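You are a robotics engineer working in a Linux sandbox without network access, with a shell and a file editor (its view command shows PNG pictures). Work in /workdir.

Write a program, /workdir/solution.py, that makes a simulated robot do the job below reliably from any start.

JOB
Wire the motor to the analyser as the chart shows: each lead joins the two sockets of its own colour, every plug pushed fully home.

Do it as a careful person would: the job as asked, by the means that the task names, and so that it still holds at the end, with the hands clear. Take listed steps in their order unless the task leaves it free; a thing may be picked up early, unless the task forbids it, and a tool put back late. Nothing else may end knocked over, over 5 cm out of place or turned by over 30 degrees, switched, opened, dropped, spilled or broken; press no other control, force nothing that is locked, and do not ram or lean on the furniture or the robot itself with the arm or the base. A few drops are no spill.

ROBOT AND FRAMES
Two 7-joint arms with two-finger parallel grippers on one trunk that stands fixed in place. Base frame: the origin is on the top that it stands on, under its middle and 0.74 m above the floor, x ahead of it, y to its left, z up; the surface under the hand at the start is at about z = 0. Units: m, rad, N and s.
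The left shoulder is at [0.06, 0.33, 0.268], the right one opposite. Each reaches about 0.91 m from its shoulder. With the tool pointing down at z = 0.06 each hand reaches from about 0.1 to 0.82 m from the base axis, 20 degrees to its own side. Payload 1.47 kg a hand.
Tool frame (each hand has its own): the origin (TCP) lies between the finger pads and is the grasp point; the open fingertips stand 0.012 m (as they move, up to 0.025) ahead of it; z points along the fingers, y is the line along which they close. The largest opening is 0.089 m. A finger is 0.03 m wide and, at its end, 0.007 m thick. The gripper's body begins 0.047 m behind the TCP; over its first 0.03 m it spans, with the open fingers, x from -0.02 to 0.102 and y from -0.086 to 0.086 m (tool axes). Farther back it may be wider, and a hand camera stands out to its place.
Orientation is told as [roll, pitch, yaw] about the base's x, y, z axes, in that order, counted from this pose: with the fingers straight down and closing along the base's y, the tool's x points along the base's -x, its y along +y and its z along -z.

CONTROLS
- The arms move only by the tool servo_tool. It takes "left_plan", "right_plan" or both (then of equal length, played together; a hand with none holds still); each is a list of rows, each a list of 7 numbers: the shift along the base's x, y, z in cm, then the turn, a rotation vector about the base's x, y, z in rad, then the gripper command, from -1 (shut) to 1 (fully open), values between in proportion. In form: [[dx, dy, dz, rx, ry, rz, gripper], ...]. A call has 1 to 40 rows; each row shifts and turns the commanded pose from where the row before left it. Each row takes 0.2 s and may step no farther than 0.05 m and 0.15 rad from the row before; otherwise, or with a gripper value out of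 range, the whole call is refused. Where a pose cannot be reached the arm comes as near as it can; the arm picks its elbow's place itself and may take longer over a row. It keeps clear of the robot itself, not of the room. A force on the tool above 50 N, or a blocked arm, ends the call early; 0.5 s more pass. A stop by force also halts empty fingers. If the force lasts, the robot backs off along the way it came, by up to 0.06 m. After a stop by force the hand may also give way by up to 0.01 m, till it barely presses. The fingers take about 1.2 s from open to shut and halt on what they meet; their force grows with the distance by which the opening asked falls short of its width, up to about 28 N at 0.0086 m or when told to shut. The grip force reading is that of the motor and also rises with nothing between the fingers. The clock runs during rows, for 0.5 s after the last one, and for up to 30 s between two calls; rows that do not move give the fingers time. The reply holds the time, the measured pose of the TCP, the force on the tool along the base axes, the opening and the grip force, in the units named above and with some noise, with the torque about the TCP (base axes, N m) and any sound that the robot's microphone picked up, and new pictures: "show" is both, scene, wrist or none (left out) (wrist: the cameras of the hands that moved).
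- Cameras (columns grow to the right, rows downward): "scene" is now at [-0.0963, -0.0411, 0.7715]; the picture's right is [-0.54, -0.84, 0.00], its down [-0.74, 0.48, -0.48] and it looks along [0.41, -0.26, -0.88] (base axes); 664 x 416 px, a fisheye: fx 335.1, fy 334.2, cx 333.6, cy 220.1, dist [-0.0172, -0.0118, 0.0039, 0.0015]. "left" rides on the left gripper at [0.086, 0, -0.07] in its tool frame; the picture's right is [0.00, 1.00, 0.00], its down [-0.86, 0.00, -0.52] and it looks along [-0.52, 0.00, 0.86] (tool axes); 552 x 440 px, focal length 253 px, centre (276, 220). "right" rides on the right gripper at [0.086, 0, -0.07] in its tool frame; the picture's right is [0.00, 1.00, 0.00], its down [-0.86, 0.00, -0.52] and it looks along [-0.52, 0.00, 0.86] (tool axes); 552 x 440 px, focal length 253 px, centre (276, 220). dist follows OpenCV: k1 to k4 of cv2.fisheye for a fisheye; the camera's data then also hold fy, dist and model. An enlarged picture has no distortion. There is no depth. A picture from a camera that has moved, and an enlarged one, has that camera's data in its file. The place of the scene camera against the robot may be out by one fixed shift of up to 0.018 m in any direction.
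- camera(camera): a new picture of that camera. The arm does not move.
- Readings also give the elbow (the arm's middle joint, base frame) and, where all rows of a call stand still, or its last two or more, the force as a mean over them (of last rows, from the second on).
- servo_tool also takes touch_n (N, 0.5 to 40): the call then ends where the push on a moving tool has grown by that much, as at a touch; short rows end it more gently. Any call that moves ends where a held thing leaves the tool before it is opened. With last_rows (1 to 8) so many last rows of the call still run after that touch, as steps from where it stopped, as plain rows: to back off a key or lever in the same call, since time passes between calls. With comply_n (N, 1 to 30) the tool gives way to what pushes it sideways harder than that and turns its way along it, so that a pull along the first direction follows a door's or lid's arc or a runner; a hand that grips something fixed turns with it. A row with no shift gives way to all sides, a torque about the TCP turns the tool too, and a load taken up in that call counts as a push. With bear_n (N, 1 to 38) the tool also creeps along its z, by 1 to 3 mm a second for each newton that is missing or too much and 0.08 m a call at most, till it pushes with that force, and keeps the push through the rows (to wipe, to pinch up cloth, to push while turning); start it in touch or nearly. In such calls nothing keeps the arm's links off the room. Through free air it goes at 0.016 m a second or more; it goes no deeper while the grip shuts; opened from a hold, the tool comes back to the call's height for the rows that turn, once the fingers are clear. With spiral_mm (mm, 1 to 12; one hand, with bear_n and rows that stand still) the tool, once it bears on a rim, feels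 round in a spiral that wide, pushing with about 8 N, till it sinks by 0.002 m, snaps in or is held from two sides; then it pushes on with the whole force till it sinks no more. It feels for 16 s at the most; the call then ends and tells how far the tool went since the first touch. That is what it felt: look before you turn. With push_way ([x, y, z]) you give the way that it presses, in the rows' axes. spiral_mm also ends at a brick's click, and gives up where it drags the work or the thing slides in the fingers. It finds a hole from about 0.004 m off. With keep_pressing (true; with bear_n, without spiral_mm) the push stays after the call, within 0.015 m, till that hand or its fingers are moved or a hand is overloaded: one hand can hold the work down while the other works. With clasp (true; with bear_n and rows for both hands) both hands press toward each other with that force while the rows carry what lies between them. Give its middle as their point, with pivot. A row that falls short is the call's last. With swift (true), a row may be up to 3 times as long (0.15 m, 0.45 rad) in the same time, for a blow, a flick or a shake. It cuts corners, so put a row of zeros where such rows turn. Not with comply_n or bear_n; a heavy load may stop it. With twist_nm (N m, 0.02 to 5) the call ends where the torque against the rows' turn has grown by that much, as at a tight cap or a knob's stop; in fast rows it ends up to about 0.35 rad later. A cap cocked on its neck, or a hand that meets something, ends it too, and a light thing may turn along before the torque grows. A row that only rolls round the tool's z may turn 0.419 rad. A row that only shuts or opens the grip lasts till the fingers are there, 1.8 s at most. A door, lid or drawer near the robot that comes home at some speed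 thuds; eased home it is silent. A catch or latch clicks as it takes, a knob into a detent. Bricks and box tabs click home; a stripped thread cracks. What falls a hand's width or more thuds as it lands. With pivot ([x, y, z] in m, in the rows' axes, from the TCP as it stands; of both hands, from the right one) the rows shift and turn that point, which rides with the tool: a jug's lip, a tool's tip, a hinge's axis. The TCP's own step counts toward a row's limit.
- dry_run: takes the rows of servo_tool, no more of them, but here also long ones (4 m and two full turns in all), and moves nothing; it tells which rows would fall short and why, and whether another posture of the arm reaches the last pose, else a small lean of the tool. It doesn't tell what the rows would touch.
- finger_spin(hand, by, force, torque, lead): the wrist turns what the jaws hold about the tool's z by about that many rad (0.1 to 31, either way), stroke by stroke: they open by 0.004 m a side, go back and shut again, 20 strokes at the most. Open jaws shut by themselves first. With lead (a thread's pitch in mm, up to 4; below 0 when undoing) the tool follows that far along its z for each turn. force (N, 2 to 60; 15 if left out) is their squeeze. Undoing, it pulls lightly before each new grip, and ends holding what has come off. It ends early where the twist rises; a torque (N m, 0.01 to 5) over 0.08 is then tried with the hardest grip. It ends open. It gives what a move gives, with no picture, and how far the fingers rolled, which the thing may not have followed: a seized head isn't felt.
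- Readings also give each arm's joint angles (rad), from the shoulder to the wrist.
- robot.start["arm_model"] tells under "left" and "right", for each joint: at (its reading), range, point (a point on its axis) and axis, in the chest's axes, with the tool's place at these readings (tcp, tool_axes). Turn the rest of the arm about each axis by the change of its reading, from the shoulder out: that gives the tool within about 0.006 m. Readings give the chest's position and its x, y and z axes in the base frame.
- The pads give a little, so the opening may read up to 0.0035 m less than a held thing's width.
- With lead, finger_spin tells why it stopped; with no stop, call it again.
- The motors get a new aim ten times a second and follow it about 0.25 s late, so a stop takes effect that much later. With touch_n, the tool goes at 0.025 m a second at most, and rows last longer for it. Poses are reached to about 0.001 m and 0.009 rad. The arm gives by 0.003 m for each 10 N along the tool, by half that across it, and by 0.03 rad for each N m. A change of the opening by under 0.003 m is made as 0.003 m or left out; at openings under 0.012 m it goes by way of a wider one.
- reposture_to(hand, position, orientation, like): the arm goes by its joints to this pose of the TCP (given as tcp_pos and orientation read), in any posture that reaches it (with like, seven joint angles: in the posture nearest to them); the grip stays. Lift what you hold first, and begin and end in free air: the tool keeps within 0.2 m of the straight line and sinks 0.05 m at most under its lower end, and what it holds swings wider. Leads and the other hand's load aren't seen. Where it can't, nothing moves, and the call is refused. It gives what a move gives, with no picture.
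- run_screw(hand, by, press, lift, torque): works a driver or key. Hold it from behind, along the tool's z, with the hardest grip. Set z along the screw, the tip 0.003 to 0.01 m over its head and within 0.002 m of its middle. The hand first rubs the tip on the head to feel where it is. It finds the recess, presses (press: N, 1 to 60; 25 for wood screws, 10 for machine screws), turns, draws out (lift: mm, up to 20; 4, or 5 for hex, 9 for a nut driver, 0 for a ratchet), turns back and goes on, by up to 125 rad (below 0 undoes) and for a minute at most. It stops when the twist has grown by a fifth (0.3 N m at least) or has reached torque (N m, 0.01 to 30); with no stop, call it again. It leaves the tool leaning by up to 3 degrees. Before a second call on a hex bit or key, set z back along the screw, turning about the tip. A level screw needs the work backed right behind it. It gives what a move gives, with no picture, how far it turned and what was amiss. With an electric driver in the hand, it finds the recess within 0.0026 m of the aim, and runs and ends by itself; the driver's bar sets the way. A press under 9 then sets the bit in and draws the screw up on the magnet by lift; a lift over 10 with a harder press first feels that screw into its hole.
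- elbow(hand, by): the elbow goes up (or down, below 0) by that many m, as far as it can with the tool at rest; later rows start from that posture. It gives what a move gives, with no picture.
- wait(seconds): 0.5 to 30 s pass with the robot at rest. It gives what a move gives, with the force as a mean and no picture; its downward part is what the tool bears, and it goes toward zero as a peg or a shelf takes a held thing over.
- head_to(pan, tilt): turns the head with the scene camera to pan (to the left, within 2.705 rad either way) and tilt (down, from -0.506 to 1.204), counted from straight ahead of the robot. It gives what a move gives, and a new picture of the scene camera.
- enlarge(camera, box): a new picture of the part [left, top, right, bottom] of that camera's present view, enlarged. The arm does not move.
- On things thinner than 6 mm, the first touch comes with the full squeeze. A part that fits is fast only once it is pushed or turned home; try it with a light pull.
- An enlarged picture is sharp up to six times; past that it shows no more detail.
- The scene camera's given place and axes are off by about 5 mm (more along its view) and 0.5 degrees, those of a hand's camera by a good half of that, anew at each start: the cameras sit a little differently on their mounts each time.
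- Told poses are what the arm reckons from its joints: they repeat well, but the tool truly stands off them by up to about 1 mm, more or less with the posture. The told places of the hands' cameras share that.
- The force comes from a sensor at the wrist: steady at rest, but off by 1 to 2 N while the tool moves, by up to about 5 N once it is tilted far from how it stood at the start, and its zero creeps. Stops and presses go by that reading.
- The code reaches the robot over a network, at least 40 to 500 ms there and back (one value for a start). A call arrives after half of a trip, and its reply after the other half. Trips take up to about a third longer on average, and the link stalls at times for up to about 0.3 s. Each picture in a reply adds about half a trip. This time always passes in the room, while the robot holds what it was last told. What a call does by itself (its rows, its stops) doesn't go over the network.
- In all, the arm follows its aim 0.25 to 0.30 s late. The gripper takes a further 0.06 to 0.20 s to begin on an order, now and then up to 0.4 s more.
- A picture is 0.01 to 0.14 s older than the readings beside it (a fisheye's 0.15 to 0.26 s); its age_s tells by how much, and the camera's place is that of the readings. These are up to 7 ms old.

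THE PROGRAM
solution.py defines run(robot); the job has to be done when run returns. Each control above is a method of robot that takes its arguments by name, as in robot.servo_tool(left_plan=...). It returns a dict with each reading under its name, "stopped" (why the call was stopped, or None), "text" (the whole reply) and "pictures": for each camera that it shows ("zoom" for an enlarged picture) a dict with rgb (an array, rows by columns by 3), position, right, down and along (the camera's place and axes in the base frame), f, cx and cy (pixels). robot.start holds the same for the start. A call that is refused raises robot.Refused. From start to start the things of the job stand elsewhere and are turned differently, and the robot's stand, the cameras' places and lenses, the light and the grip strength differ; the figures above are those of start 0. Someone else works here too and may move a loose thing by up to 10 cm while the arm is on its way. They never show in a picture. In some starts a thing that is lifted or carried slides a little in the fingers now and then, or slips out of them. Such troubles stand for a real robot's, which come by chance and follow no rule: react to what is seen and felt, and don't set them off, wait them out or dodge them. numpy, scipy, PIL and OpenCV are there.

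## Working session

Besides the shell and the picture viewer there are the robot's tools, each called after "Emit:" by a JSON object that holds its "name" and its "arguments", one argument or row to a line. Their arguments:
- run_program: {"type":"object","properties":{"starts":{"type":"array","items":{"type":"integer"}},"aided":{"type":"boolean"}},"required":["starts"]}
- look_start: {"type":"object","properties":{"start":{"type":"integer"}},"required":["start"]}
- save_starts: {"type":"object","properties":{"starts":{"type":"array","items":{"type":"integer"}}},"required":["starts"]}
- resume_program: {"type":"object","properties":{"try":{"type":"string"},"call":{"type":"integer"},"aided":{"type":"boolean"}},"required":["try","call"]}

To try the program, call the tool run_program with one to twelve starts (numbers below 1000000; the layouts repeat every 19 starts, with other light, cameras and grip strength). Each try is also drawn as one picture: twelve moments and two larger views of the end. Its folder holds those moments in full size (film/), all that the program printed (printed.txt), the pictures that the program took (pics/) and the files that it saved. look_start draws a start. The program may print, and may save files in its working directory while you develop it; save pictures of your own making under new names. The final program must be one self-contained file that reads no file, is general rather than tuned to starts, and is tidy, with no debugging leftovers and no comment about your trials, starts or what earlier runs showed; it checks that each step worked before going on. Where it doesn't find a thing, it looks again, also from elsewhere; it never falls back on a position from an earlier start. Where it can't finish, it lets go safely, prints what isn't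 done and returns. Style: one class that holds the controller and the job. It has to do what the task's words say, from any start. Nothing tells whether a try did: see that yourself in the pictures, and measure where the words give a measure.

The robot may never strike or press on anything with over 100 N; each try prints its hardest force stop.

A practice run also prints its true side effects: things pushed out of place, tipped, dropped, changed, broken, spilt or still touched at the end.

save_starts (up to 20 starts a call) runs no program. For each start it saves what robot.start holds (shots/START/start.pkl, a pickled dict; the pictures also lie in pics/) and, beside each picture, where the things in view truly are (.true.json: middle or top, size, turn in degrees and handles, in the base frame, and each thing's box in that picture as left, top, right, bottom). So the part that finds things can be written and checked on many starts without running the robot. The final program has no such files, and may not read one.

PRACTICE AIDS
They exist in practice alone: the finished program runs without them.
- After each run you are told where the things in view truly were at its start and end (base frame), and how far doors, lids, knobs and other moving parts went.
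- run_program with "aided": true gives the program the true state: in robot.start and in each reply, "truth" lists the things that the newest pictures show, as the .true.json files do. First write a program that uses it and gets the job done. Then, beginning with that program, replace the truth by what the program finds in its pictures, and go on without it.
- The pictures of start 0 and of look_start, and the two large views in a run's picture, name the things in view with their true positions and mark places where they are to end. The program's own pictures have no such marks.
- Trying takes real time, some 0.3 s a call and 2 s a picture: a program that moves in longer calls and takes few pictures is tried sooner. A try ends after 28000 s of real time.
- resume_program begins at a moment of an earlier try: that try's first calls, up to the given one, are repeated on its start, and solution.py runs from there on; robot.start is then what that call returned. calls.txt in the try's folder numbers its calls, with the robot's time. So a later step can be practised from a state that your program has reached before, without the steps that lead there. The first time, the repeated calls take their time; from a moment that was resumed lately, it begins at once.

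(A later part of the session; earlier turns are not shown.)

```bash
cd /workdir; cat dev/parts/12_views.py dev/parts/14_vision.py dev/parts/16_plugs.py
```

```text
def project(view, points):
    x, y, z = np.moveaxis((points - view["position"]) @ view["axes"], -1, 0)
    if view.get("model") == "fisheye":
        r = np.maximum(np.hypot(x, y), 1e-9)
        angle = np.arctan2(r, z)
        scale = angle * np.polyval(np.r_[view["dist"][::-1], 1], angle ** 2) / r
    else:
        scale = 1 / np.maximum(z, 1e-6)
    return np.stack([view["f"] * x * scale + view["cx"], view.get("fy", view["f"]) * y * scale + view["cy"]], -1)


def corrected(view, error):
    """The view with its camera shifted and turned on its mount."""
    mount = view["mount"]
    return dict(view, position=view["position"] + mount @ error[:3], axes=turned(mount @ error[3:]) @ view["axes"])


def sample(view, points, image=None):
    """What the picture shows at points of the room; NaN outside the picture."""
    uv = (project(view, points) - 0.5).astype(np.float32).reshape(-1, points.shape[-2], 2)
    image = view["image"] if image is None else image
    out = cv2.remap(image, np.clip(uv, -9, 9999), None, cv2.INTER_LINEAR, borderValue=(np.nan,) * 3)
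    return out.reshape(points.shape[:-1] + image.shape[2:])


def ramp(value, start, end):
    return np.clip((value - start) / (end - start), 0, 1)


def paint(colours, name):
    """How surely colours (red, green, blue from 0 to 1) are of a paint; 0 where nothing is seen."""
    flat = np.nan_to_num(colours, nan=1.0).astype(np.float32).reshape(-1, 1, 3)
    hue, saturation, value = cv2.cvtColor(flat, cv2.COLOR_RGB2HSV).reshape(-1, 3).T.reshape((3,) + colours.shape[:-1])

    def hued(name):
        a, b, c, d = HUES[name]
        return ramp(hue, a, b) * ramp(hue, d, c)

    green = hued("green") * ramp(saturation, 0.08, 0.2) * ramp(saturation * value, 0.02, 0.05)
    vivid = ramp(saturation, 0.3, 0.5) * ramp(saturation * value, 0.1, 0.2)
    if name == "green":
        return green
    if name == "black":
        return ramp(value, 0.5, 0.33) * (1 - green) * (1 - vivid)
    if name == "silver":
        return ramp(value, 0.08, 0.2) * (1 - green) * (1 - vivid)
    if name == "white":
        return ramp(value, 0.4, 0.6) * ramp(saturation, 0.3, 0.18)
    if name == "vivid":
        return vivid * (1 - green)
    if name == "gold":
        return hued(name) * ramp(saturation, 0.1, 0.3)
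    return hued(name) * vivid


def levelled(rgb):
    """A picture's colours as if it were exposed for the green table."""
    image = np.float32(rgb) / 255
    coarse = image[::6, ::6]
    table = coarse[paint(coarse, "green") > 0.8][:, 1]
    return image * float(np.clip(0.45 / np.median(table), 0.5, 1.6)) if len(table) > 100 else image


def circle(corners):
    angles = (np.arange(corners) + 0.5) * 2 * np.pi / corners
    return np.column_stack([np.cos(angles), np.sin(angles)])


def oblong(half_x, half_y, rounding):
    return np.sign(circle(12)) * (half_x - rounding, half_y - rounding) + rounding * circle(12)


def solid(*sections):
    """The corners of a convex part from its cross-sections, each a z and an outline."""
    return np.array([(x, y, z) for z, outline in sections for x, y in outline])


def plug_parts(lead):
    """A plug's body, boot and pin from the middle of its shoulder, z along the pin and y across its wider side."""
    boot = solid((-0.0342, 0.00285 * circle(12)), (-0.024, 0.0043 * circle(12))), lead
    if lead == "black":
        body, end, tongue = oblong(0.006, 0.0085, 0.0012), oblong(0.0051, 0.0076, 0.0006), oblong(0.00225, 0.006, 0.0003)
        return [(solid((-0.024, end), (-0.023, body), (-0.001, body), (0, end)), lead), boot,
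                (solid((0, tongue), (0.0075, tongue), (0.009, tongue * (0.6, 0.9))), "silver")]
    body, pin = 0.00704 * circle(8), 0.0018 * circle(12)
    return [(solid((-0.0242, 0.74 * body), (-0.022, body), (-0.0012, body), (0, 0.9 * body)), lead), boot,
            (solid((0, pin), (0.0118, pin), (0.0137, 0.68 * pin)), "gold")]


def telling_parts(lead):
    """Two sets of parts that show where a held plug is. A black plug's rear face gleams and is left out."""
    body, boot, pin = plug_parts(lead)
    if lead != "black":
        return [body, boot, pin], [pin]
    front = np.maximum(body[0], (-1, -1, -0.014)), lead
    return [front, pin], [front]


def socket_mark(y, colour):
    edge = oblong(0.008, 0.0115, 0.002) if colour == "black" else 0.00925 * circle(24)
    return solid((FACE, edge + (ROW, y))), colour


def rig_parts():
    """The marks on the rig's white faces: sockets, keys and display."""
    sockets = [socket_mark(y, "vivid") for places in ROUND_SOCKETS.values() for y in places]
    sockets += [socket_mark(y, "black") for y in FLAT_SOCKETS.values()]
    marks = [0.005 * circle(16) + (x, -0.128) for x in (0.0195, 0.0415)] + [oblong(0.0205, 0.046, 0.0001) + (0.031, -0.066)]
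    return sockets + [(solid((FACE, mark)), "black") for mark in marks]


def outline(view, parts, pose):
    """Points on a thing's outline in a view: their places on the thing, outward normals and parts' numbers."""
    p, R = pose
    pixel = np.linalg.norm(p - view["position"]) / view["f"]
    hulls = []
    for corners, _ in parts:
        uv = project(view, corners @ R.T + p).clip(-1e4, 1e4).astype(np.float32)
        order = cv2.convexHull(uv, returnPoints=False)[:, 0]
        way = np.roll(uv[order], -1, 0) - uv[order]
        hulls.append((corners[order], uv[order], np.linalg.norm(way, axis=1), unit(way)[:, ::-1] * (1, -1)))
    found = []
    for k, (corners, uv, length, normal) in enumerate(hulls):
        ends = np.cumsum(length)
        at = np.arange(0.5, ends[-1], max(0.001 / pixel, 1.5))
        side = np.searchsorted(ends, at)
        back = ((ends[side] - at) / np.maximum(length[side], 1e-9))[:, None]
        after = (side + 1) % len(uv)
        spots = uv[after] + back * (uv[side] - uv[after])
        clear = np.ones(len(at), bool)
        for _, other, _, outward in hulls[:k] + hulls[k + 1:]:
            clear &= (spots @ outward.T - (other * outward).sum(1)).max(1) > 0.0004 / pixel
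        points = corners[after] + back * (corners[side] - corners[after])
        found.append((points[clear], normal[side][clear], np.full(clear.sum(), k)))
    return [np.concatenate(column) for column in zip(*found)]


def edges(view, parts, pose, reach):
    """Looks across a thing's outline for its true edge. Gives points, normals, the edge's pixels and its strength."""
    points, normals, part = outline(view, parts, pose)
    placed = points @ pose[1].T + pose[0]
    uv = project(view, placed)
    seen = ((uv > 3) & (uv < np.array(view["image"].shape[1::-1]) - 3)).all(1)
    points, normals, part, uv = points[seen], normals[seen], part[seen], uv[seen]
    if not seen.any():
        return points, normals, uv, np.zeros(0), 1.0
    pixel = np.linalg.norm(placed[seen] - view["position"], axis=1).mean() / view["f"]
    step = max(reach / pixel / 10, 0.5)
    span, half = max(int(reach / pixel / step), 3), int(np.clip(np.ceil(1.5 / step), 2, 3))
    across = np.arange(-span - half, span + half + 1) * step
    grid = (uv[:, None, None] - 0.5 + across[:, None, None] * normals[:, None, None]
            + max(step, 0.7) * np.array([[-1], [0], [1]]) * (normals[:, ::-1] * (1, -1))[:, None, None])
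    profile = cv2.remap(view["image"], grid.astype(np.float32).reshape(len(uv), -1, 2), None, cv2.INTER_LINEAR,
                        borderMode=cv2.BORDER_REPLICATE).reshape(len(uv), -1, 3, 3).mean(2)
    window = np.lib.stride_tricks.sliding_window_view(profile, half, axis=1).mean(-1)
    inner, outer = window[:, :-half - 1], window[:, half + 1:]
    change = np.linalg.norm(inner - outer, axis=-1) / np.clip((inner + outer).mean(-1) + 0.2, 0, 1)
    gate = np.zeros_like(change)
    for name in {name for _, name in parts}:
        mine = np.isin(part, [k for k, (_, other) in enumerate(parts) if other == name])
        if mine.any():
            alike = 0.6 if name in ("gold", "silver") else 0.95
            differs = 1 - alike * paint(outer[mine], name)
            if name == "black":
                differs = np.maximum(differs, ramp(outer[mine].sum(-1) / (inner[mine].sum(-1) + 0.03), 1.2, 1.8))
            gate[mine] = paint(inner[mine], name) * differs
    near = cv2.dilate(gate, np.ones((1, 3)))
    peak = change >= cv2.dilate(change, np.ones((1, 3)))
    strength = near * peak * ramp(change, 0.02, 0.2)
    rows = np.arange(len(uv))
    best = (strength * np.exp(-0.5 * np.linspace(-1, 1, 2 * span + 1) ** 2))[:, 1:-1].argmax(1) + 1
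    before, top, after = (change[rows, best + k] for k in (-1, 0, 1))
    offset = best - span + np.clip(0.5 * (before - after) / np.minimum(before - 2 * top + after, -1e-6), -0.5, 0.5)
    return points, normals, uv + step * offset[:, None] * normals, strength[rows, best], pixel


def fit(arrange, spread, reaches=NEAR):
    """Moves models onto the edges in pictures.

    arrange(x) lists (view, parts, pose) for the parameters x, which are near zero within `spread`.
    Gives x and, for each entry of the list, the share of its outline that was found in place.
    """
    spread = np.asarray(spread, float)
    x = np.zeros(len(spread))
    for reach in reaches:
        matches = [edges(*entry, reach) for entry in arrange(x)]

        def misses(x):
            return np.concatenate([
                ((project(view, points @ R.T + p) - found) * normals).sum(1) * pixel
                for (view, _, (p, R)), (points, normals, found, _, pixel) in zip(arrange(x), matches)])

        miss = misses(x)
        slope = np.column_stack([(misses(x + 1e-3 * nudge) - miss) / 1e-3 for nudge in np.diag(spread)])
        strength = np.concatenate([m[3] for m in matches])
        noise = np.concatenate([np.full(len(m[3]), 0.00015 + 0.3 * m[4]) for m in matches])
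        change = np.zeros(len(x))
        scale = np.maximum(0.25 * reach, noise)
        for _ in range(8):
            weight = 0.15 * strength / (scale * noise) / (1 + ((miss + slope @ change) / scale) ** 2)
            change = -np.linalg.solve(slope.T * weight @ slope + np.eye(len(x)), slope.T @ (weight * miss) + x / spread)
        x = x + change * spread
    good = strength * np.exp(-0.5 * ((miss + slope @ change) / (1.3 * noise)) ** 2)
    shares = np.split(good, np.cumsum([len(m[3]) for m in matches])[:-1])
    return x, [share.sum() / max(len(share), 40) for share in shares]


def nudged(pose, x):
    """A pose shifted by x[:3] and turned by x[3:6], both along its own axes."""
    return pose[0] + pose[1] @ x[:3], pose[1] @ turned(x[3:6])


def stencil(res, *patches):
    """A pattern from patches (x from, x to, y from, y to, value); later ones cover earlier ones."""
    reach = np.abs(np.array(patches)[:, :4]).reshape(-1, 2, 2).max((0, 2))
    x, y = np.meshgrid(*(np.arange(-n, n + 1) * res for n in np.ceil(reach / res)), indexing="ij")
    pattern = np.zeros(x.shape, np.float32)
    for x0, x1, y0, y1, value in patches:
        pattern[(x >= x0) & (x <= x1) & (y >= y0) & (y <= y1)] = value
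    return np.where(pattern > 0, pattern / pattern[pattern > 0].sum(), pattern / -pattern[pattern < 0].sum())


def level_grid(middle, half, res):
    x, y = np.meshgrid(*(np.arange(-h, h, res) for h in half), indexing="ij")
    return np.stack([x, y, 0 * x], -1) + middle


def search(plan, pattern, yaws):
    """For each cell of a plan, the best score of a pattern turned about its middle, and the yaw of that."""
    size = int(np.hypot(*pattern.shape)) // 2 * 2 + 1
    scores = []
    for yaw in yaws:
        warp = cv2.getRotationMatrix2D((np.array(pattern.shape[::-1]) - 1) / 2, np.degrees(yaw), 1)
        warp[:, 2] += (size - np.array(pattern.shape[::-1])) / 2
        kernel = cv2.warpAffine(pattern, warp, (size, size))
        scores.append(cv2.filter2D(plan.astype(np.float32), -1, kernel, borderType=cv2.BORDER_CONSTANT))
    return np.max(scores, 0), np.asarray(yaws)[np.argmax(scores, 0)]


def plug_axes(direction, roll=0.0):
    """Axes of a plug whose pin points that way: x upward, y level but for the roll."""
    across = unit(np.cross(direction, UP + 1e-6))
    return np.column_stack([np.cross(across, direction), across, direction]) @ about(2, roll)


def pin_down(swing):
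    """Axes of an upright plug whose x, the side of the hand that holds it, is swung from straight ahead."""
    return about(2, swing) @ np.diag([1, -1, -1])


def good_hold():
    """A plug's pose in the tool's axes, in the grip for putting it in."""
    return inverse((GRIP_PLACE, about(1, -SLANT)))


def free_end(tool, held):
    """About where the free plug of a lead hangs: the cord leaves the held one backward and arches down."""
    p, R = joined(tool, held)
    outward = unit(-R[:, 2] * (1, 1, 0))
    return p + 0.06 * outward - (0.335 + 0.06 * R[2, 2]) * UP


def faced(plug, swing):
    """An upright plug turned about its pin till its x is swung so far from straight ahead."""
    p, R = plug
    across = unit(np.cross(R[:, 2], pin_down(swing)[:, 0]))
    return p, np.column_stack([np.cross(across, R[:, 2]), across, R[:, 2]])


def catching_pose(plug):
    """The tool's pose for taking a hanging plug. The hand follows the plug's lean only so far."""
    p, R = plug
    lean = np.arcsin(R[2, 0])
    axes = R @ about(1, np.clip(lean, -0.23, 0.3) - lean)
    return joined((p + 0.016 * (axes - R)[:, 2], axes), inverse(good_hold()))


def pitch_of(axes):
    """The angle between the fingers and the pin of a plug whose axes are given in the tool's."""
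    return np.arctan2(axes[0, 2], axes[2, 2])


def seen_slide(view, lead, plug):
    """How far ahead of a pose's shoulder a plug's body is seen to end, and how clearly."""
    along = np.arange(-0.018, 0.0151, 0.0005)
    spots = np.array([[(0.0055, y, z) for z in along] for y in (-0.004, 0.004)])
    colours = np.nan_to_num(sample(view, plug[0] + spots @ plug[1].T), nan=1.0)
    bright = colours.max(-1) + 0.02
    if lead == "black":
        body = paint(colours, lead) * ramp(bright / np.median(bright[:, :20]), 2.6, 1.6)
    else:
        body = paint(colours / (bright + 0.1)[..., None], lead)
    ends = np.convolve(body.mean(0), np.r_[-np.ones(8) / 8, np.ones(16) / 16], "valid")
    return along[16 + ends.argmax()] - 0.00025, ends.max()


def rest_height(parts, axes):
    return -min((corners @ axes[2]).min() for corners, _ in parts)


def is_lying(lead, plug):
    return plug[0][2] - rest_height(plug_parts(lead), plug[1]) < 0.007


def distinct(finds, pose_of=lambda find: find):
    """The finds without those that repeat the plug of an earlier one."""
    bodies = [p - 0.012 * R[:, 2] for p, R in map(pose_of, finds)]
    return [find for k, find in enumerate(finds) if all(np.linalg.norm(bodies[k] - b) > 0.011 for b in bodies[:k])]


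def finger_hulls(width):
    """Convex parts of the gripper that its own camera sees, in tool axes."""
    hulls = [[(x, y, z) for x in (-0.04, 0.036) for y in (-0.06, 0.06) for z in (-0.06, -0.04)]]
    for side in (-1, 1):
        inner = width / 2 - 0.001
        finger = [(inner, -0.02), (inner, 0.026), (inner + 0.01, 0.026), (inner + 0.017, 0.02), (inner + 0.02, -0.03)]
        links = [(inner, -0.012), (inner + 0.02, -0.012), (0.088, -0.05), (0.01, -0.05)]
        hulls += [[(x, side * y, z) for x in (-0.017, 0.017) for y, z in part] for part in (finger, links)]
    return [np.array(hull) for hull in hulls]


def box_corners(centre, axes, half):
    return centre + np.array([(x, y, z) for x in (-1, 1) for y in (-1, 1) for z in (-1, 1)]) * half @ axes.T


def likeness(maps, lead, middles, directions):
    """How well plugs with these body middles and pin directions agree with the paint maps of views."""
    half = 0.0085 if lead == "black" else 0.0065
    pin = 0.004 if lead == "black" else 0.0
    inside = [(s, t * half) for s in (-0.009, -0.003, 0.003, 0.009) for t in (-0.65, 0, 0.65)]
    inside += [(-0.015, -0.002), (-0.015, 0.002), (-0.019, 0), (-0.023, 0), (-0.028, 0)]
    outside = [(s, t * (half + 0.003)) for s in (-0.009, 0, 0.009) for t in (-1, 1)]
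    outside += [(s, t) for s in (-0.019, 0.017, 0.021) for t in (-0.006, 0.006)] + [(0.031, 0), (0.035, 0)]
    metal = [(s, t * pin) for s in (0.016, 0.019) for t in (-1, 1)]
    s, t = np.array(inside + outside + metal).T
    a, b = len(inside), len(inside) + len(outside)
    score = 0
    for view, colours in maps:
        side = unit(np.cross(directions, middles - view["position"]))
        points = middles[:, None] + s[:, None] * directions[:, None] + t[:, None] * side[:, None]
        seen = np.nan_to_num(sample(view, points, colours))
        score = score + seen[:, :a, 0].mean(1) - seen[:, a:b, 0].mean(1) + 0.25 * seen[:, b:, 1].mean(1)
    return score / len(maps)
```

```bash
cd /workdir; cat dev/parts/20_class.py dev/parts/30_arm.py dev/parts/40_look.py dev/parts/45_survey.py
```

```text
class Wiring:
    def __init__(self, robot):
        self.robot = robot
        self.troubles = (RuntimeError, ValueError, cv2.error, robot.Refused)
        self.now = robot.start
        model = robot.start["arm_model"]
        self.shoulder = {h: np.add(robot.start["chest position"], model[h]["point"][0]) for h in HANDS}
        self.limits = {h: np.array(model[h]["range"]) for h in HANDS}
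        self.opening = {h: FULL_WIDTH for h in HANDS}
        self.snapped = False
        self.random = np.random.default_rng(0)
        self.grips = dict.fromkeys(HANDS)
        self.dangling = []
        self.mount_error = {camera: np.zeros(6) for camera in (*HANDS, "scene")}
        self.last_view = {camera: self.as_view(camera, robot.start["pictures"][camera]) for camera in HANDS}
        self.room = [box(low, high) for low, high in POST_BOXES]
        self.rig = None
        self.sockets = {}
        self.plugged = []
        self.loose = {}
        self.setbacks = dict.fromkeys(LEADS, 0)
        self.tried = []

    def open_sockets(self, lead):
        return [(lead, block) for block in ROUND_SOCKETS if (lead, block) not in self.plugged]

    def socket_pose(self, name, rig=None):
        origin, axes = rig or self.rig
        return origin + axes @ (ROW, self.sockets[name], FACE), axes

    # ------------------------------------------------------------------ arm model

    def frames(self, hand, q):
        q = np.asarray(q, float)
        R = np.broadcast_to(np.eye(3), q.shape[:-1] + (3, 3))
        t = np.broadcast_to(self.shoulder[hand], q.shape[:-1] + (3,))
        Rs, ts = [R], [t]
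        for i, point in enumerate(JOINT_POINTS):
            after = R @ (about(1, q[..., i]) if i % 2 else about(2, MIRROR[hand] * q[..., i]))
            t = t + (R - after) @ point
            R = after
            Rs.append(R)
            ts.append(t)
        return np.stack(Rs, -3), np.stack(ts, -2)

    def forward(self, hand, q):
        R, t = self.frames(hand, q)
        return R[..., 7, :, :] @ TCP + t[..., 7, :], R[..., 7, :, :] @ TOOL_AT_ZERO

    def balls(self, hand, q):
        R, t = self.frames(hand, q)
        local = np.vstack([LINK_BALLS[:, 1:4] * [1, MIRROR[hand], 1], TCP + HAND_BALLS[:, :3] @ TOOL_AT_ZERO])
        return apply(R[..., BALL_LINK, :, :], local) + t[..., BALL_LINK, :]

    def postures(self, hand, p, R, step=0.06):
        """All sets of joint angles that reach a pose, sampled along the last joint."""
        s = MIRROR[hand]
        low, high = self.limits[hand].T
        q7 = np.tile(np.arange(low[6], high[6], step), 4)
        branch, flip = np.repeat([[1, -1, 1, -1], [1, 1, -1, -1]], len(q7) // 4, axis=1)
        R6 = R @ TOOL_AT_ZERO @ about(2, -s * q7)
        reach = p + R6 @ (WRIST - TCP) - self.shoulder[hand]
        fore = WRIST - ELBOW
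        a, b = np.linalg.norm(ELBOW), np.linalg.norm(fore)
        with np.errstate(invalid="ignore", divide="ignore"):
            q4 = np.arccos(((reach ** 2).sum(1) - a * a - b * b) / (2 * a * b))
            q4 += np.arctan2(ELBOW[0], ELBOW[2]) - np.arctan2(fore[0], fore[2])
            R4 = about(1, q4)
            u0, u = unit(ELBOW + R4 @ fore), unit(reach)
            cos = (R4[:, :, 2] * u0).sum(1)
            n0 = unit(R4[:, :, 2] - cos[:, None] * u0)
            along = (R6[:, :, 1] * u).sum(1)
            across = unit(R6[:, :, 1] - along[:, None] * u)
            c = -cos * along / np.sqrt((1 - cos ** 2) * (1 - along ** 2))
            n = c[:, None] * across + (branch * np.sqrt(1 - c * c))[:, None] * np.cross(u, across)
        R3 = np.stack([u, n, np.cross(u, n)], -1) @ np.stack([u0, n0, np.cross(u0, n0)], -2)
        rest = np.swapaxes(R3 @ R4, 1, 2) @ R6
        q = np.column_stack([
            s * np.arctan2(flip * R3[:, 1, 2], flip * R3[:, 0, 2]), flip * np.arccos(np.clip(R3[:, 2, 2], -1, 1)),
            s * np.arctan2(flip * R3[:, 2, 1], -flip * R3[:, 2, 0]), q4,
            s * np.arctan2(-rest[:, 0, 1], rest[:, 1, 1]), np.arctan2(-rest[:, 2, 0], rest[:, 2, 2]), q7])
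        return q[((q > low) & (q < high)).all(1)]

    def jacobian(self, hand, q):
        """The tool's pose in postures q, and how each joint shifts and turns it."""
        Rs, ts = self.frames(hand, q)
        tcp = Rs[..., 7, :, :] @ TCP + ts[..., 7, :]
        axes = np.stack([Rs[..., i, :, 1] if i % 2 else MIRROR[hand] * Rs[..., i, :, 2] for i in range(7)], -2)
        points = apply(Rs[..., :7, :, :], JOINT_POINTS) + ts[..., :7, :]
        return tcp, Rs[..., 7, :, :] @ TOOL_AT_ZERO, np.concatenate([np.cross(axes, tcp[..., None, :] - points), axes], -1)

    def follow(self, hand, q, p, R):
        """The least joint motion from the postures q to a near pose, as the robot's servo makes it."""
        for _ in range(2):
            tcp, axes, Jt = self.jacobian(hand, q)
            D = R @ np.swapaxes(axes, -1, -2)
            turn = (D - np.swapaxes(D, -1, -2))[..., [2, 0, 1], [1, 2, 0]] / 2
            miss = np.concatenate([p - tcp, turn], -1)[..., None]
            q = q + (Jt @ np.linalg.solve(np.swapaxes(Jt, -1, -2) @ Jt + 1e-5 * np.eye(6), miss))[..., 0]
        return q

    def play_left(self, hand, q):
        """How far postures are from the joints' ends, on the scale of a clearance."""
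        low, high = self.limits[hand].T
        return 0.15 * (np.minimum(q - low, high - q).min(-1) - 0.04)

    def deftness(self, hand, q):
        """How far postures are from those in which the tool cannot move every way, on the scale of a clearance."""
        Jt = self.jacobian(hand, q)[2] * (1, 1, 1, 0.2, 0.2, 0.2)
        weakest = np.sqrt(np.abs(np.linalg.eigvalsh(np.swapaxes(Jt, -1, -2) @ Jt)[..., 0]))
        return np.minimum(0.4 * (weakest - 0.035), self.play_left(hand, q) - 0.006)

    def standing_plugs(self):
        return [box(*corners, *self.socket_pose(socket)) for socket in self.plugged for corners in STANDING_BOXES]

    def obstacles(self):
        rig = [box(low, high, *self.rig) for low, high in RIG_BOXES] if self.rig else []
        return self.room + rig + self.standing_plugs()

    def clearance(self, hand, q, floor=0.0, alone=False):
        """Room to spare in postures q (m): to the world, the other arm and the arm itself."""
        balls = self.balls(hand, q)
        moving = BALL_LINK >= 2
        centres, reach = balls[..., moving, :], (BALL_RADIUS + BALL_MARGIN)[moving]
        others = self.balls(OTHER[hand], self.joints(OTHER[hand]))
        apart = (centres ** 2).sum(-1)[..., None] - 2 * centres @ others.T + (others ** 2).sum(-1)
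        gap = np.minimum(box_gap(centres, self.obstacles()), (np.sqrt(apart) - BALL_RADIUS - 0.02).min(-1) + alone)
        gap = np.minimum(gap, centres[..., 2] - floor * (BALL_LINK[moving] >= 5))
        i, j = SELF_PAIRS
        own = np.linalg.norm(balls[..., i, :] - balls[..., j, :], axis=-1) - BALL_RADIUS[i] - BALL_RADIUS[j] - 0.01
        return np.minimum((gap - reach).min(-1), own.min(-1))

    def trace(self, hand, q, poses, leeway=0.0, alone=False):
        """Plays a way of the tool from the postures q. Gives the postures at its end and the least room on it.

        Joints that come near their ends or have to race count as a lack of room, less the leeway.
        """
        q = np.array(q, float, ndmin=2)
        least = self.clearance(hand, q, alone=alone)
        for p, R in steps(poses, 0.035, 0.2):
            live = np.flatnonzero(least > -0.03)
            if not len(live):
                break
            after = self.follow(hand, q[live], p, R)
            ease = np.minimum(0.2 * (0.55 - np.abs(after - q[live]).max(-1)), self.play_left(hand, after))
            least[live] = np.minimum(least[live], np.minimum(ease + leeway, self.clearance(hand, after, alone=alone)))
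            q[live] = after
        return q, least

    def free_air(self, hand, q):
        """Clearance of a hand that has to stay above the cords and away from a hanging lead."""
        p, R = self.forward(hand, q)
        tips = p + 0.005 * R[..., 2]
        fingers = np.minimum(box_gap(tips, self.obstacles()) - 0.045, tips[..., 2] - 0.02 - CORD_HEIGHT)
        parts = np.concatenate([self.balls(hand, q), tips[..., None, :]], -2)
        cord = (box_gap(parts, self.dangling) - np.r_[BALL_RADIUS, 0.055]).min(-1)
        return np.min([self.clearance(hand, q, CORD_HEIGHT - 0.02), fingers, cord, self.play_left(hand, q)], 0)

    def route(self, hand, start, goal):
        """Postures to pass on a free way by the joints, or None."""
        t = np.linspace(0, 1, 16)[:, None, None]
        need = min(0.005, *(self.free_air(hand, np.array([start, goal])) - 0.004))
        if self.free_air(hand, start + 0.5 * np.r_[t, t + 1] * (goal - start)).min() >= need:
            return [goal]
        for spread in (0.1, 0.25, 0.5, 0.9):
            share = self.random.uniform(0, 1, (80, 7))
            vias = (1 - share) * (start + goal) / 2 + share * PARKED + self.random.normal(0, spread, (80, 7))
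            vias = vias[self.free_air(hand, vias) > 0.015]
            for end in (start, goal):
                vias = vias[self.free_air(hand, end + t * (vias - end)).min(0) >= need]
            if len(vias):
                length = np.abs(vias - start).max(1) + np.abs(vias - goal).max(1)
                return [vias[length.argmin()], goal]
        return None

    # ------------------------------------------------------------------ moving

    def joints(self, hand):
        return np.array(self.now[hand + "_joint angles"])

    def pose(self, hand):
        turn = Rotation.from_euler("xyz", self.now[hand + "_orientation"]).as_matrix()
        return np.array(self.now[hand + "_tcp_pos"]), turn @ TOOL_DOWN

    def force(self, hand):
        return np.array(self.now[hand + "_ft_force"])

    def width(self, hand):
        return self.now[hand + "_width"]

    def play(self, hand, rows, **options):
        """Runs rows of shift (m) and turn. Returns why they were stopped, if they were."""
        grip = float(np.clip(2 * self.opening[hand] / FULL_WIDTH - 1, -1, 1))
        rows = [[float(x) for x in (*np.multiply(row[:3], 100), *row[3:], grip)] for row in rows]
        for first in range(0, len(rows), 40):
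            self.now = self.robot.servo_tool(**{hand + "_plan": rows[first:first + 40]}, **options)
            self.snapped |= "snap" in self.now["text"]
            if self.now["stopped"]:
                break
        return self.now["stopped"]

    def is_free(self, hand, *poses):
        """Whether the tool can go through the poses from where it is."""
        room = self.trace(hand, self.joints(hand), [self.pose(hand), *poses], leeway=0.06)[1][0]
        return room >= min(-0.008, self.clearance(hand, self.joints(hand)) - 0.002)

    def glide(self, hand, *poses, pace=0.03, touch=None):
        """Moves the tool through the poses if its way is free. Tells whether it met something, when it feels."""
        if not self.is_free(hand, *poses):
            raise RuntimeError("the arm's way is not free")
        poses = [self.pose(hand), *poses]
        way = poses[:1] + steps(poses, pace, min(0.14, 8 * pace))
        rows = [np.r_[p1 - p0, turn_between(R0, R1)] for (p0, R0), (p1, R1) in zip(way, way[1:])]
        stopped = self.play(hand, rows, **({"touch_n": touch} if touch else {}))
        if stopped and touch and "as much as was asked" in stopped:
            return True
        if stopped:
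            raise RuntimeError(stopped)
        if np.linalg.norm(self.pose(hand)[0] - poses[-1][0]) > 0.015:
            raise RuntimeError("the arm fell short")
        return False

    def shift(self, hand, by, **options):
        p, R = self.pose(hand)
        return self.glide(hand, (p + by, R), **options)

    def set_opening(self, hand, width):
        self.opening[hand] = width
        self.play(hand, [STILL] * 2)

    def travel(self, hand, goal):
        """Takes a hand to a posture through free air."""
        way = self.route(hand, self.joints(hand), goal)
        if way is None:
            raise RuntimeError("no free way for the arm")
        for end in way:
            start = self.joints(hand)
            t = np.linspace(0, 1, 13)[:, None]
            tips = self.forward(hand, start + t * (end - start))[0]
            bow = np.linalg.norm(tips - tips[0] - t * (tips[-1] - tips[0]), axis=1).max()
            sag = min(tips[0, 2], tips[-1, 2]) - tips[:, 2].min()
            parts = int(np.ceil(np.sqrt(max(bow / 0.15, sag / 0.035, 1e-6))))
            for q in np.linspace(start, end, parts + 1)[1:]:
                p, R = self.forward(hand, q)
                angles = Rotation.from_matrix(R @ TOOL_DOWN).as_euler("xyz")
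                self.now = self.robot.reposture_to(
                    hand=hand, position=p.tolist(), orientation=angles.tolist(), like=q.tolist())
                if self.now["stopped"]:
                    raise RuntimeError(self.now["stopped"])

    def park(self, hand):
        if np.abs(self.joints(hand) - PARKED)[:6].max() > 0.1:
            self.travel(hand, np.r_[PARKED[:6], np.clip(self.joints(hand)[6], -2.6, 2.6)])

    def easiest(self, hand, postures, spare):
        """How good postures are: roomy first, then near to where the arm is."""
        away = np.abs(postures - self.joints(hand))
        return np.minimum(spare, 0.03) - 0.004 * away[:, :6].max(1) - 0.001 * away.sum(1)

    def go_to(self, hand, p, R):
        postures = self.postures(hand, p, R)
        spare = self.free_air(hand, postures)
        if not (spare > 0).any():
            return False
        postures, spare = postures[spare > 0], spare[spare > 0]
        return self.attempt(self.travel, hand, postures[self.easiest(hand, postures, spare).argmax()])

    # ------------------------------------------------------------------ pictures

    def as_view(self, camera, picture):
        view = dict(picture, camera=camera, position=np.array(picture["position"]),
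                    axes=np.column_stack([picture["right"], picture["down"], picture["along"]]),
                    image=levelled(picture["rgb"]), mount=np.eye(3))
        if camera in HANDS:
            view["tcp"], view["mount"] = self.pose(camera)
            view["width"] = self.width(camera)
        return corrected(view, self.mount_error[camera])

    def see(self, camera):
        self.last_view[camera] = self.as_view(camera, self.robot.camera(camera=camera)["pictures"][camera])
        return self.last_view[camera]

    def zoom(self, camera, target, size):
        """An enlarged view that spans `size` metres round a point."""
        whole = self.last_view[camera]
        if camera in HANDS:
            p, R = self.pose(camera)
            target = whole["tcp"] + whole["mount"] @ R.T @ (target - p)
        limit = np.array(whole["image"].shape[1::-1])
        side = np.clip(size * whole["f"] / np.linalg.norm(target - whole["position"]), limit[0] / 6, limit[1])
        span = np.array([side, side * limit[1] / limit[0] if camera in HANDS else side])
        corner = np.clip(project(whole, target) - span / 2, 0, limit - span)
        reply = self.robot.enlarge(camera=camera, box=[int(x) for x in (*corner, *(corner + span))])
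        return self.as_view(camera, reply["pictures"]["zoom"])

    def look_from(self, hand, target, yaw, distance=0.3):
        """Brings the hand's camera over a point, with the fingers down and out of its sight."""
        R = tool_axes(yaw, 0)
        return self.go_to(hand, target - R @ (CAMERA_PLACE + distance * unit((-0.42, 0, 1))), R)

    # ------------------------------------------------------------------ the bench

    def find_room(self, view):
        """Takes the table's left and far edges for walls, and finds the chart's foot."""
        grid = level_grid((0.4, 0.05, 0), (0.6, 0.75), 0.004)
        green = paint(sample(view, grid), "green")
        top = cv2.morphologyEx(np.uint8(green > 0.5), cv2.MORPH_OPEN, np.ones((5, 5)))
        _, labels, stats, _ = cv2.connectedComponentsWithStats(top)
        points = grid[(labels > 0) & (stats[labels, cv2.CC_STAT_AREA] > 0.1 * top.sum())][:, :2]
        yaw = np.radians((cv2.minAreaRect(points.astype(np.float32))[2] + 45) % 90 - 45)
        axes = about(2, yaw)
        high = np.percentile(points @ axes[:2, :2], 99.7, axis=0)
        self.room = [box(*corners) for corners in POST_BOXES]
        self.room += [box((high[0], -2, -1), (3, 2, 2), axes=axes), box((-2, high[1], -1), (2, 3, 2), axes=axes)]
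        w = CHART_HALF
        foot = stencil(0.004, (-0.02, 0.016, -w - 0.025, w + 0.025, -1), (0, 0.016, -w, w, 1))
        score, yaws = search(paint(sample(view, grid), "white") - green, foot, np.radians(np.arange(-40, 41, 2)))
        cell = np.unravel_index(score.argmax(), score.shape)
        if score[cell] < 0.9:
            raise RuntimeError("the chart is not seen")
        board = about(2, yaws[cell]) @ about(1, CHART_LEAN)
        self.room.append(box((0, -w, 0), (0.1, w, CHART_LENGTH), grid[cell], board))

    def find_rig(self, view):
        """Finds the rig anew by its white blocks and coloured rings."""
        grid = level_grid((0.32, 0, FACE), (0.3, 0.42), 0.003)
        colours = sample(view, grid)
        blocks = stencil(0.003, (-0.07, 0.07, -0.155, 0.155, -1),
                         (-0.06, -0.02, 0.014, 0.142, 1), (-0.06, 0.058, -0.142, -0.012, 1))
        rings = stencil(0.003, (ROW - 0.016, ROW + 0.016, -0.14, 0.14, -1),
                        *((ROW - 0.007, ROW + 0.007, y - 0.007, y + 0.007, 1) for y in sum(ROUND_SOCKETS.values(), ())))
        best = -np.inf
        for yaw in np.radians(np.arange(-45, 46, 2.5)):
            score = search(paint(colours, "white"), blocks, [yaw])[0] + search(paint(colours, "vivid"), rings, [yaw])[0]
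            if score.max() > best:
                best, pose = score.max(), (grid[np.unravel_index(score.argmax(), score.shape)] - FACE * UP, about(2, yaw))
        if best < 0.6:
            raise RuntimeError("the rig is not seen")
        return pose

    def fit_rig(self, views, rig, reaches=NEAR):
        """The rig's pose fitted to views, and the best share of its marks that a view shows in place."""
        parts = rig_parts()
        x, shares = fit(lambda x: [(view, parts, nudged(rig, x)) for view in views],
                        [0.005, 0.005, 0.001, 0.002, 0.002, 0.02], reaches)
        return nudged(rig, x), max(shares)

    def calibrate(self, hand):
        """Finds how a hand's camera sits on its mount, from views of the rig from two sides."""
        origin, axes = self.rig
        views = []
        for turn in (0, np.pi, np.pi / 2, -np.pi / 2):
            row, yaw = origin + axes @ (ROW, 0, FACE), heading(axes[:, 0]) + turn
            if len(views) < 2 and (self.look_from(hand, row, yaw, 0.27) or self.look_from(hand, row, yaw, 0.33)):
                views.append(self.zoom(hand, origin + FACE * UP, 0.45))
        self.park(hand)
        if not views:
            raise RuntimeError("the %s hand gets no view of the rig" % hand)
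        found = [self.find_rig(view) for view in views]
        rig, parts = (np.mean([p for p, _ in found], 0), found[0][1]), rig_parts()

        def arrange(x):
            p, R = nudged(rig, np.r_[x[:2], 0, 0, 0, x[2]])
            return [(corrected(view, x[3:9]), parts, (p + slack, R)) for view, slack in zip(views, x[9:].reshape(-1, 3))]

        x, shares = fit(arrange, [0.01, 0.01, 0.05] + [0.003] * 3 + [0.005] * 3 + [0.0005] * 3 * len(views), ROUGH)
        if min(shares) < 0.3:
            raise RuntimeError("the %s hand's views of the rig disagree" % hand)
        self.mount_error[hand] += x[3:9]
        self.rig = nudged(rig, np.r_[x[:2], 0, 0, 0, x[2]])

    def overview(self, x=0.24):
        """Enlarged views of the left and the right half of the bench."""
        for hand in HANDS:
            self.park(hand)
        return [self.zoom("scene", np.array([x, y, 0]), 0.5) for y in (0.21, -0.21)]

    def survey(self):
        """Clears the view, finds the bench, sets the cameras right and reads the sockets' colours."""
        side = max((self.balls("left", self.joints("left"))[:, 1] + BALL_RADIUS).max(), 0.47) + 0.025
        self.room = self.room[:len(POST_BOXES)] + [box((-2, side, -1), (2, 3, 2))]
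        for hand in HANDS:
            self.park(hand)
        self.now = self.robot.head_to(pan=0, tilt=1.15)
        whole = self.see("scene")
        self.find_room(whole)
        self.rig = self.find_rig(whole)
        for hand in HANDS:
            self.calibrate(hand)
        whole, halves, parts = self.see("scene"), self.overview(), rig_parts()
        offset = np.r_[self.rig[0] - self.find_rig(whole)[0], 0, 0, 0]
        x, shares = fit(lambda x: [(corrected(view, offset + x), parts, self.rig) for view in halves],
                        [0.01] * 3 + [0.009] * 3, ROUGH)
        if np.linalg.norm(offset) > 0.04 or max(shares) < 0.3:
            raise RuntimeError("the rig has moved")
        self.mount_error["scene"] += offset + x
        self.find_room(corrected(whole, offset + x))
        self.read_sockets([corrected(view, offset + x) for view in halves])

    def read_sockets(self, views):
        origin, axes = self.rig
        for block, places in ROUND_SOCKETS.items():
            rings = np.array([solid((FACE, (ROW, y) + 0.0065 * circle(16))) for y in places]) @ axes.T + origin
            seen = {lead: sum(paint(sample(view, rings), lead).mean(1) for view in views) for lead in PHASES}
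            order = max(permutations(PHASES), key=lambda order: sum(seen[lead][k] for k, lead in enumerate(order)))
            if sum(seen[lead][k] > 0.2 for k, lead in enumerate(order)) < 2:
                raise RuntimeError("the sockets' colours are not seen")
            self.sockets.update({(lead, block): y for lead, y in zip(order, places)})
            self.sockets["black", block] = FLAT_SOCKETS[block]
```

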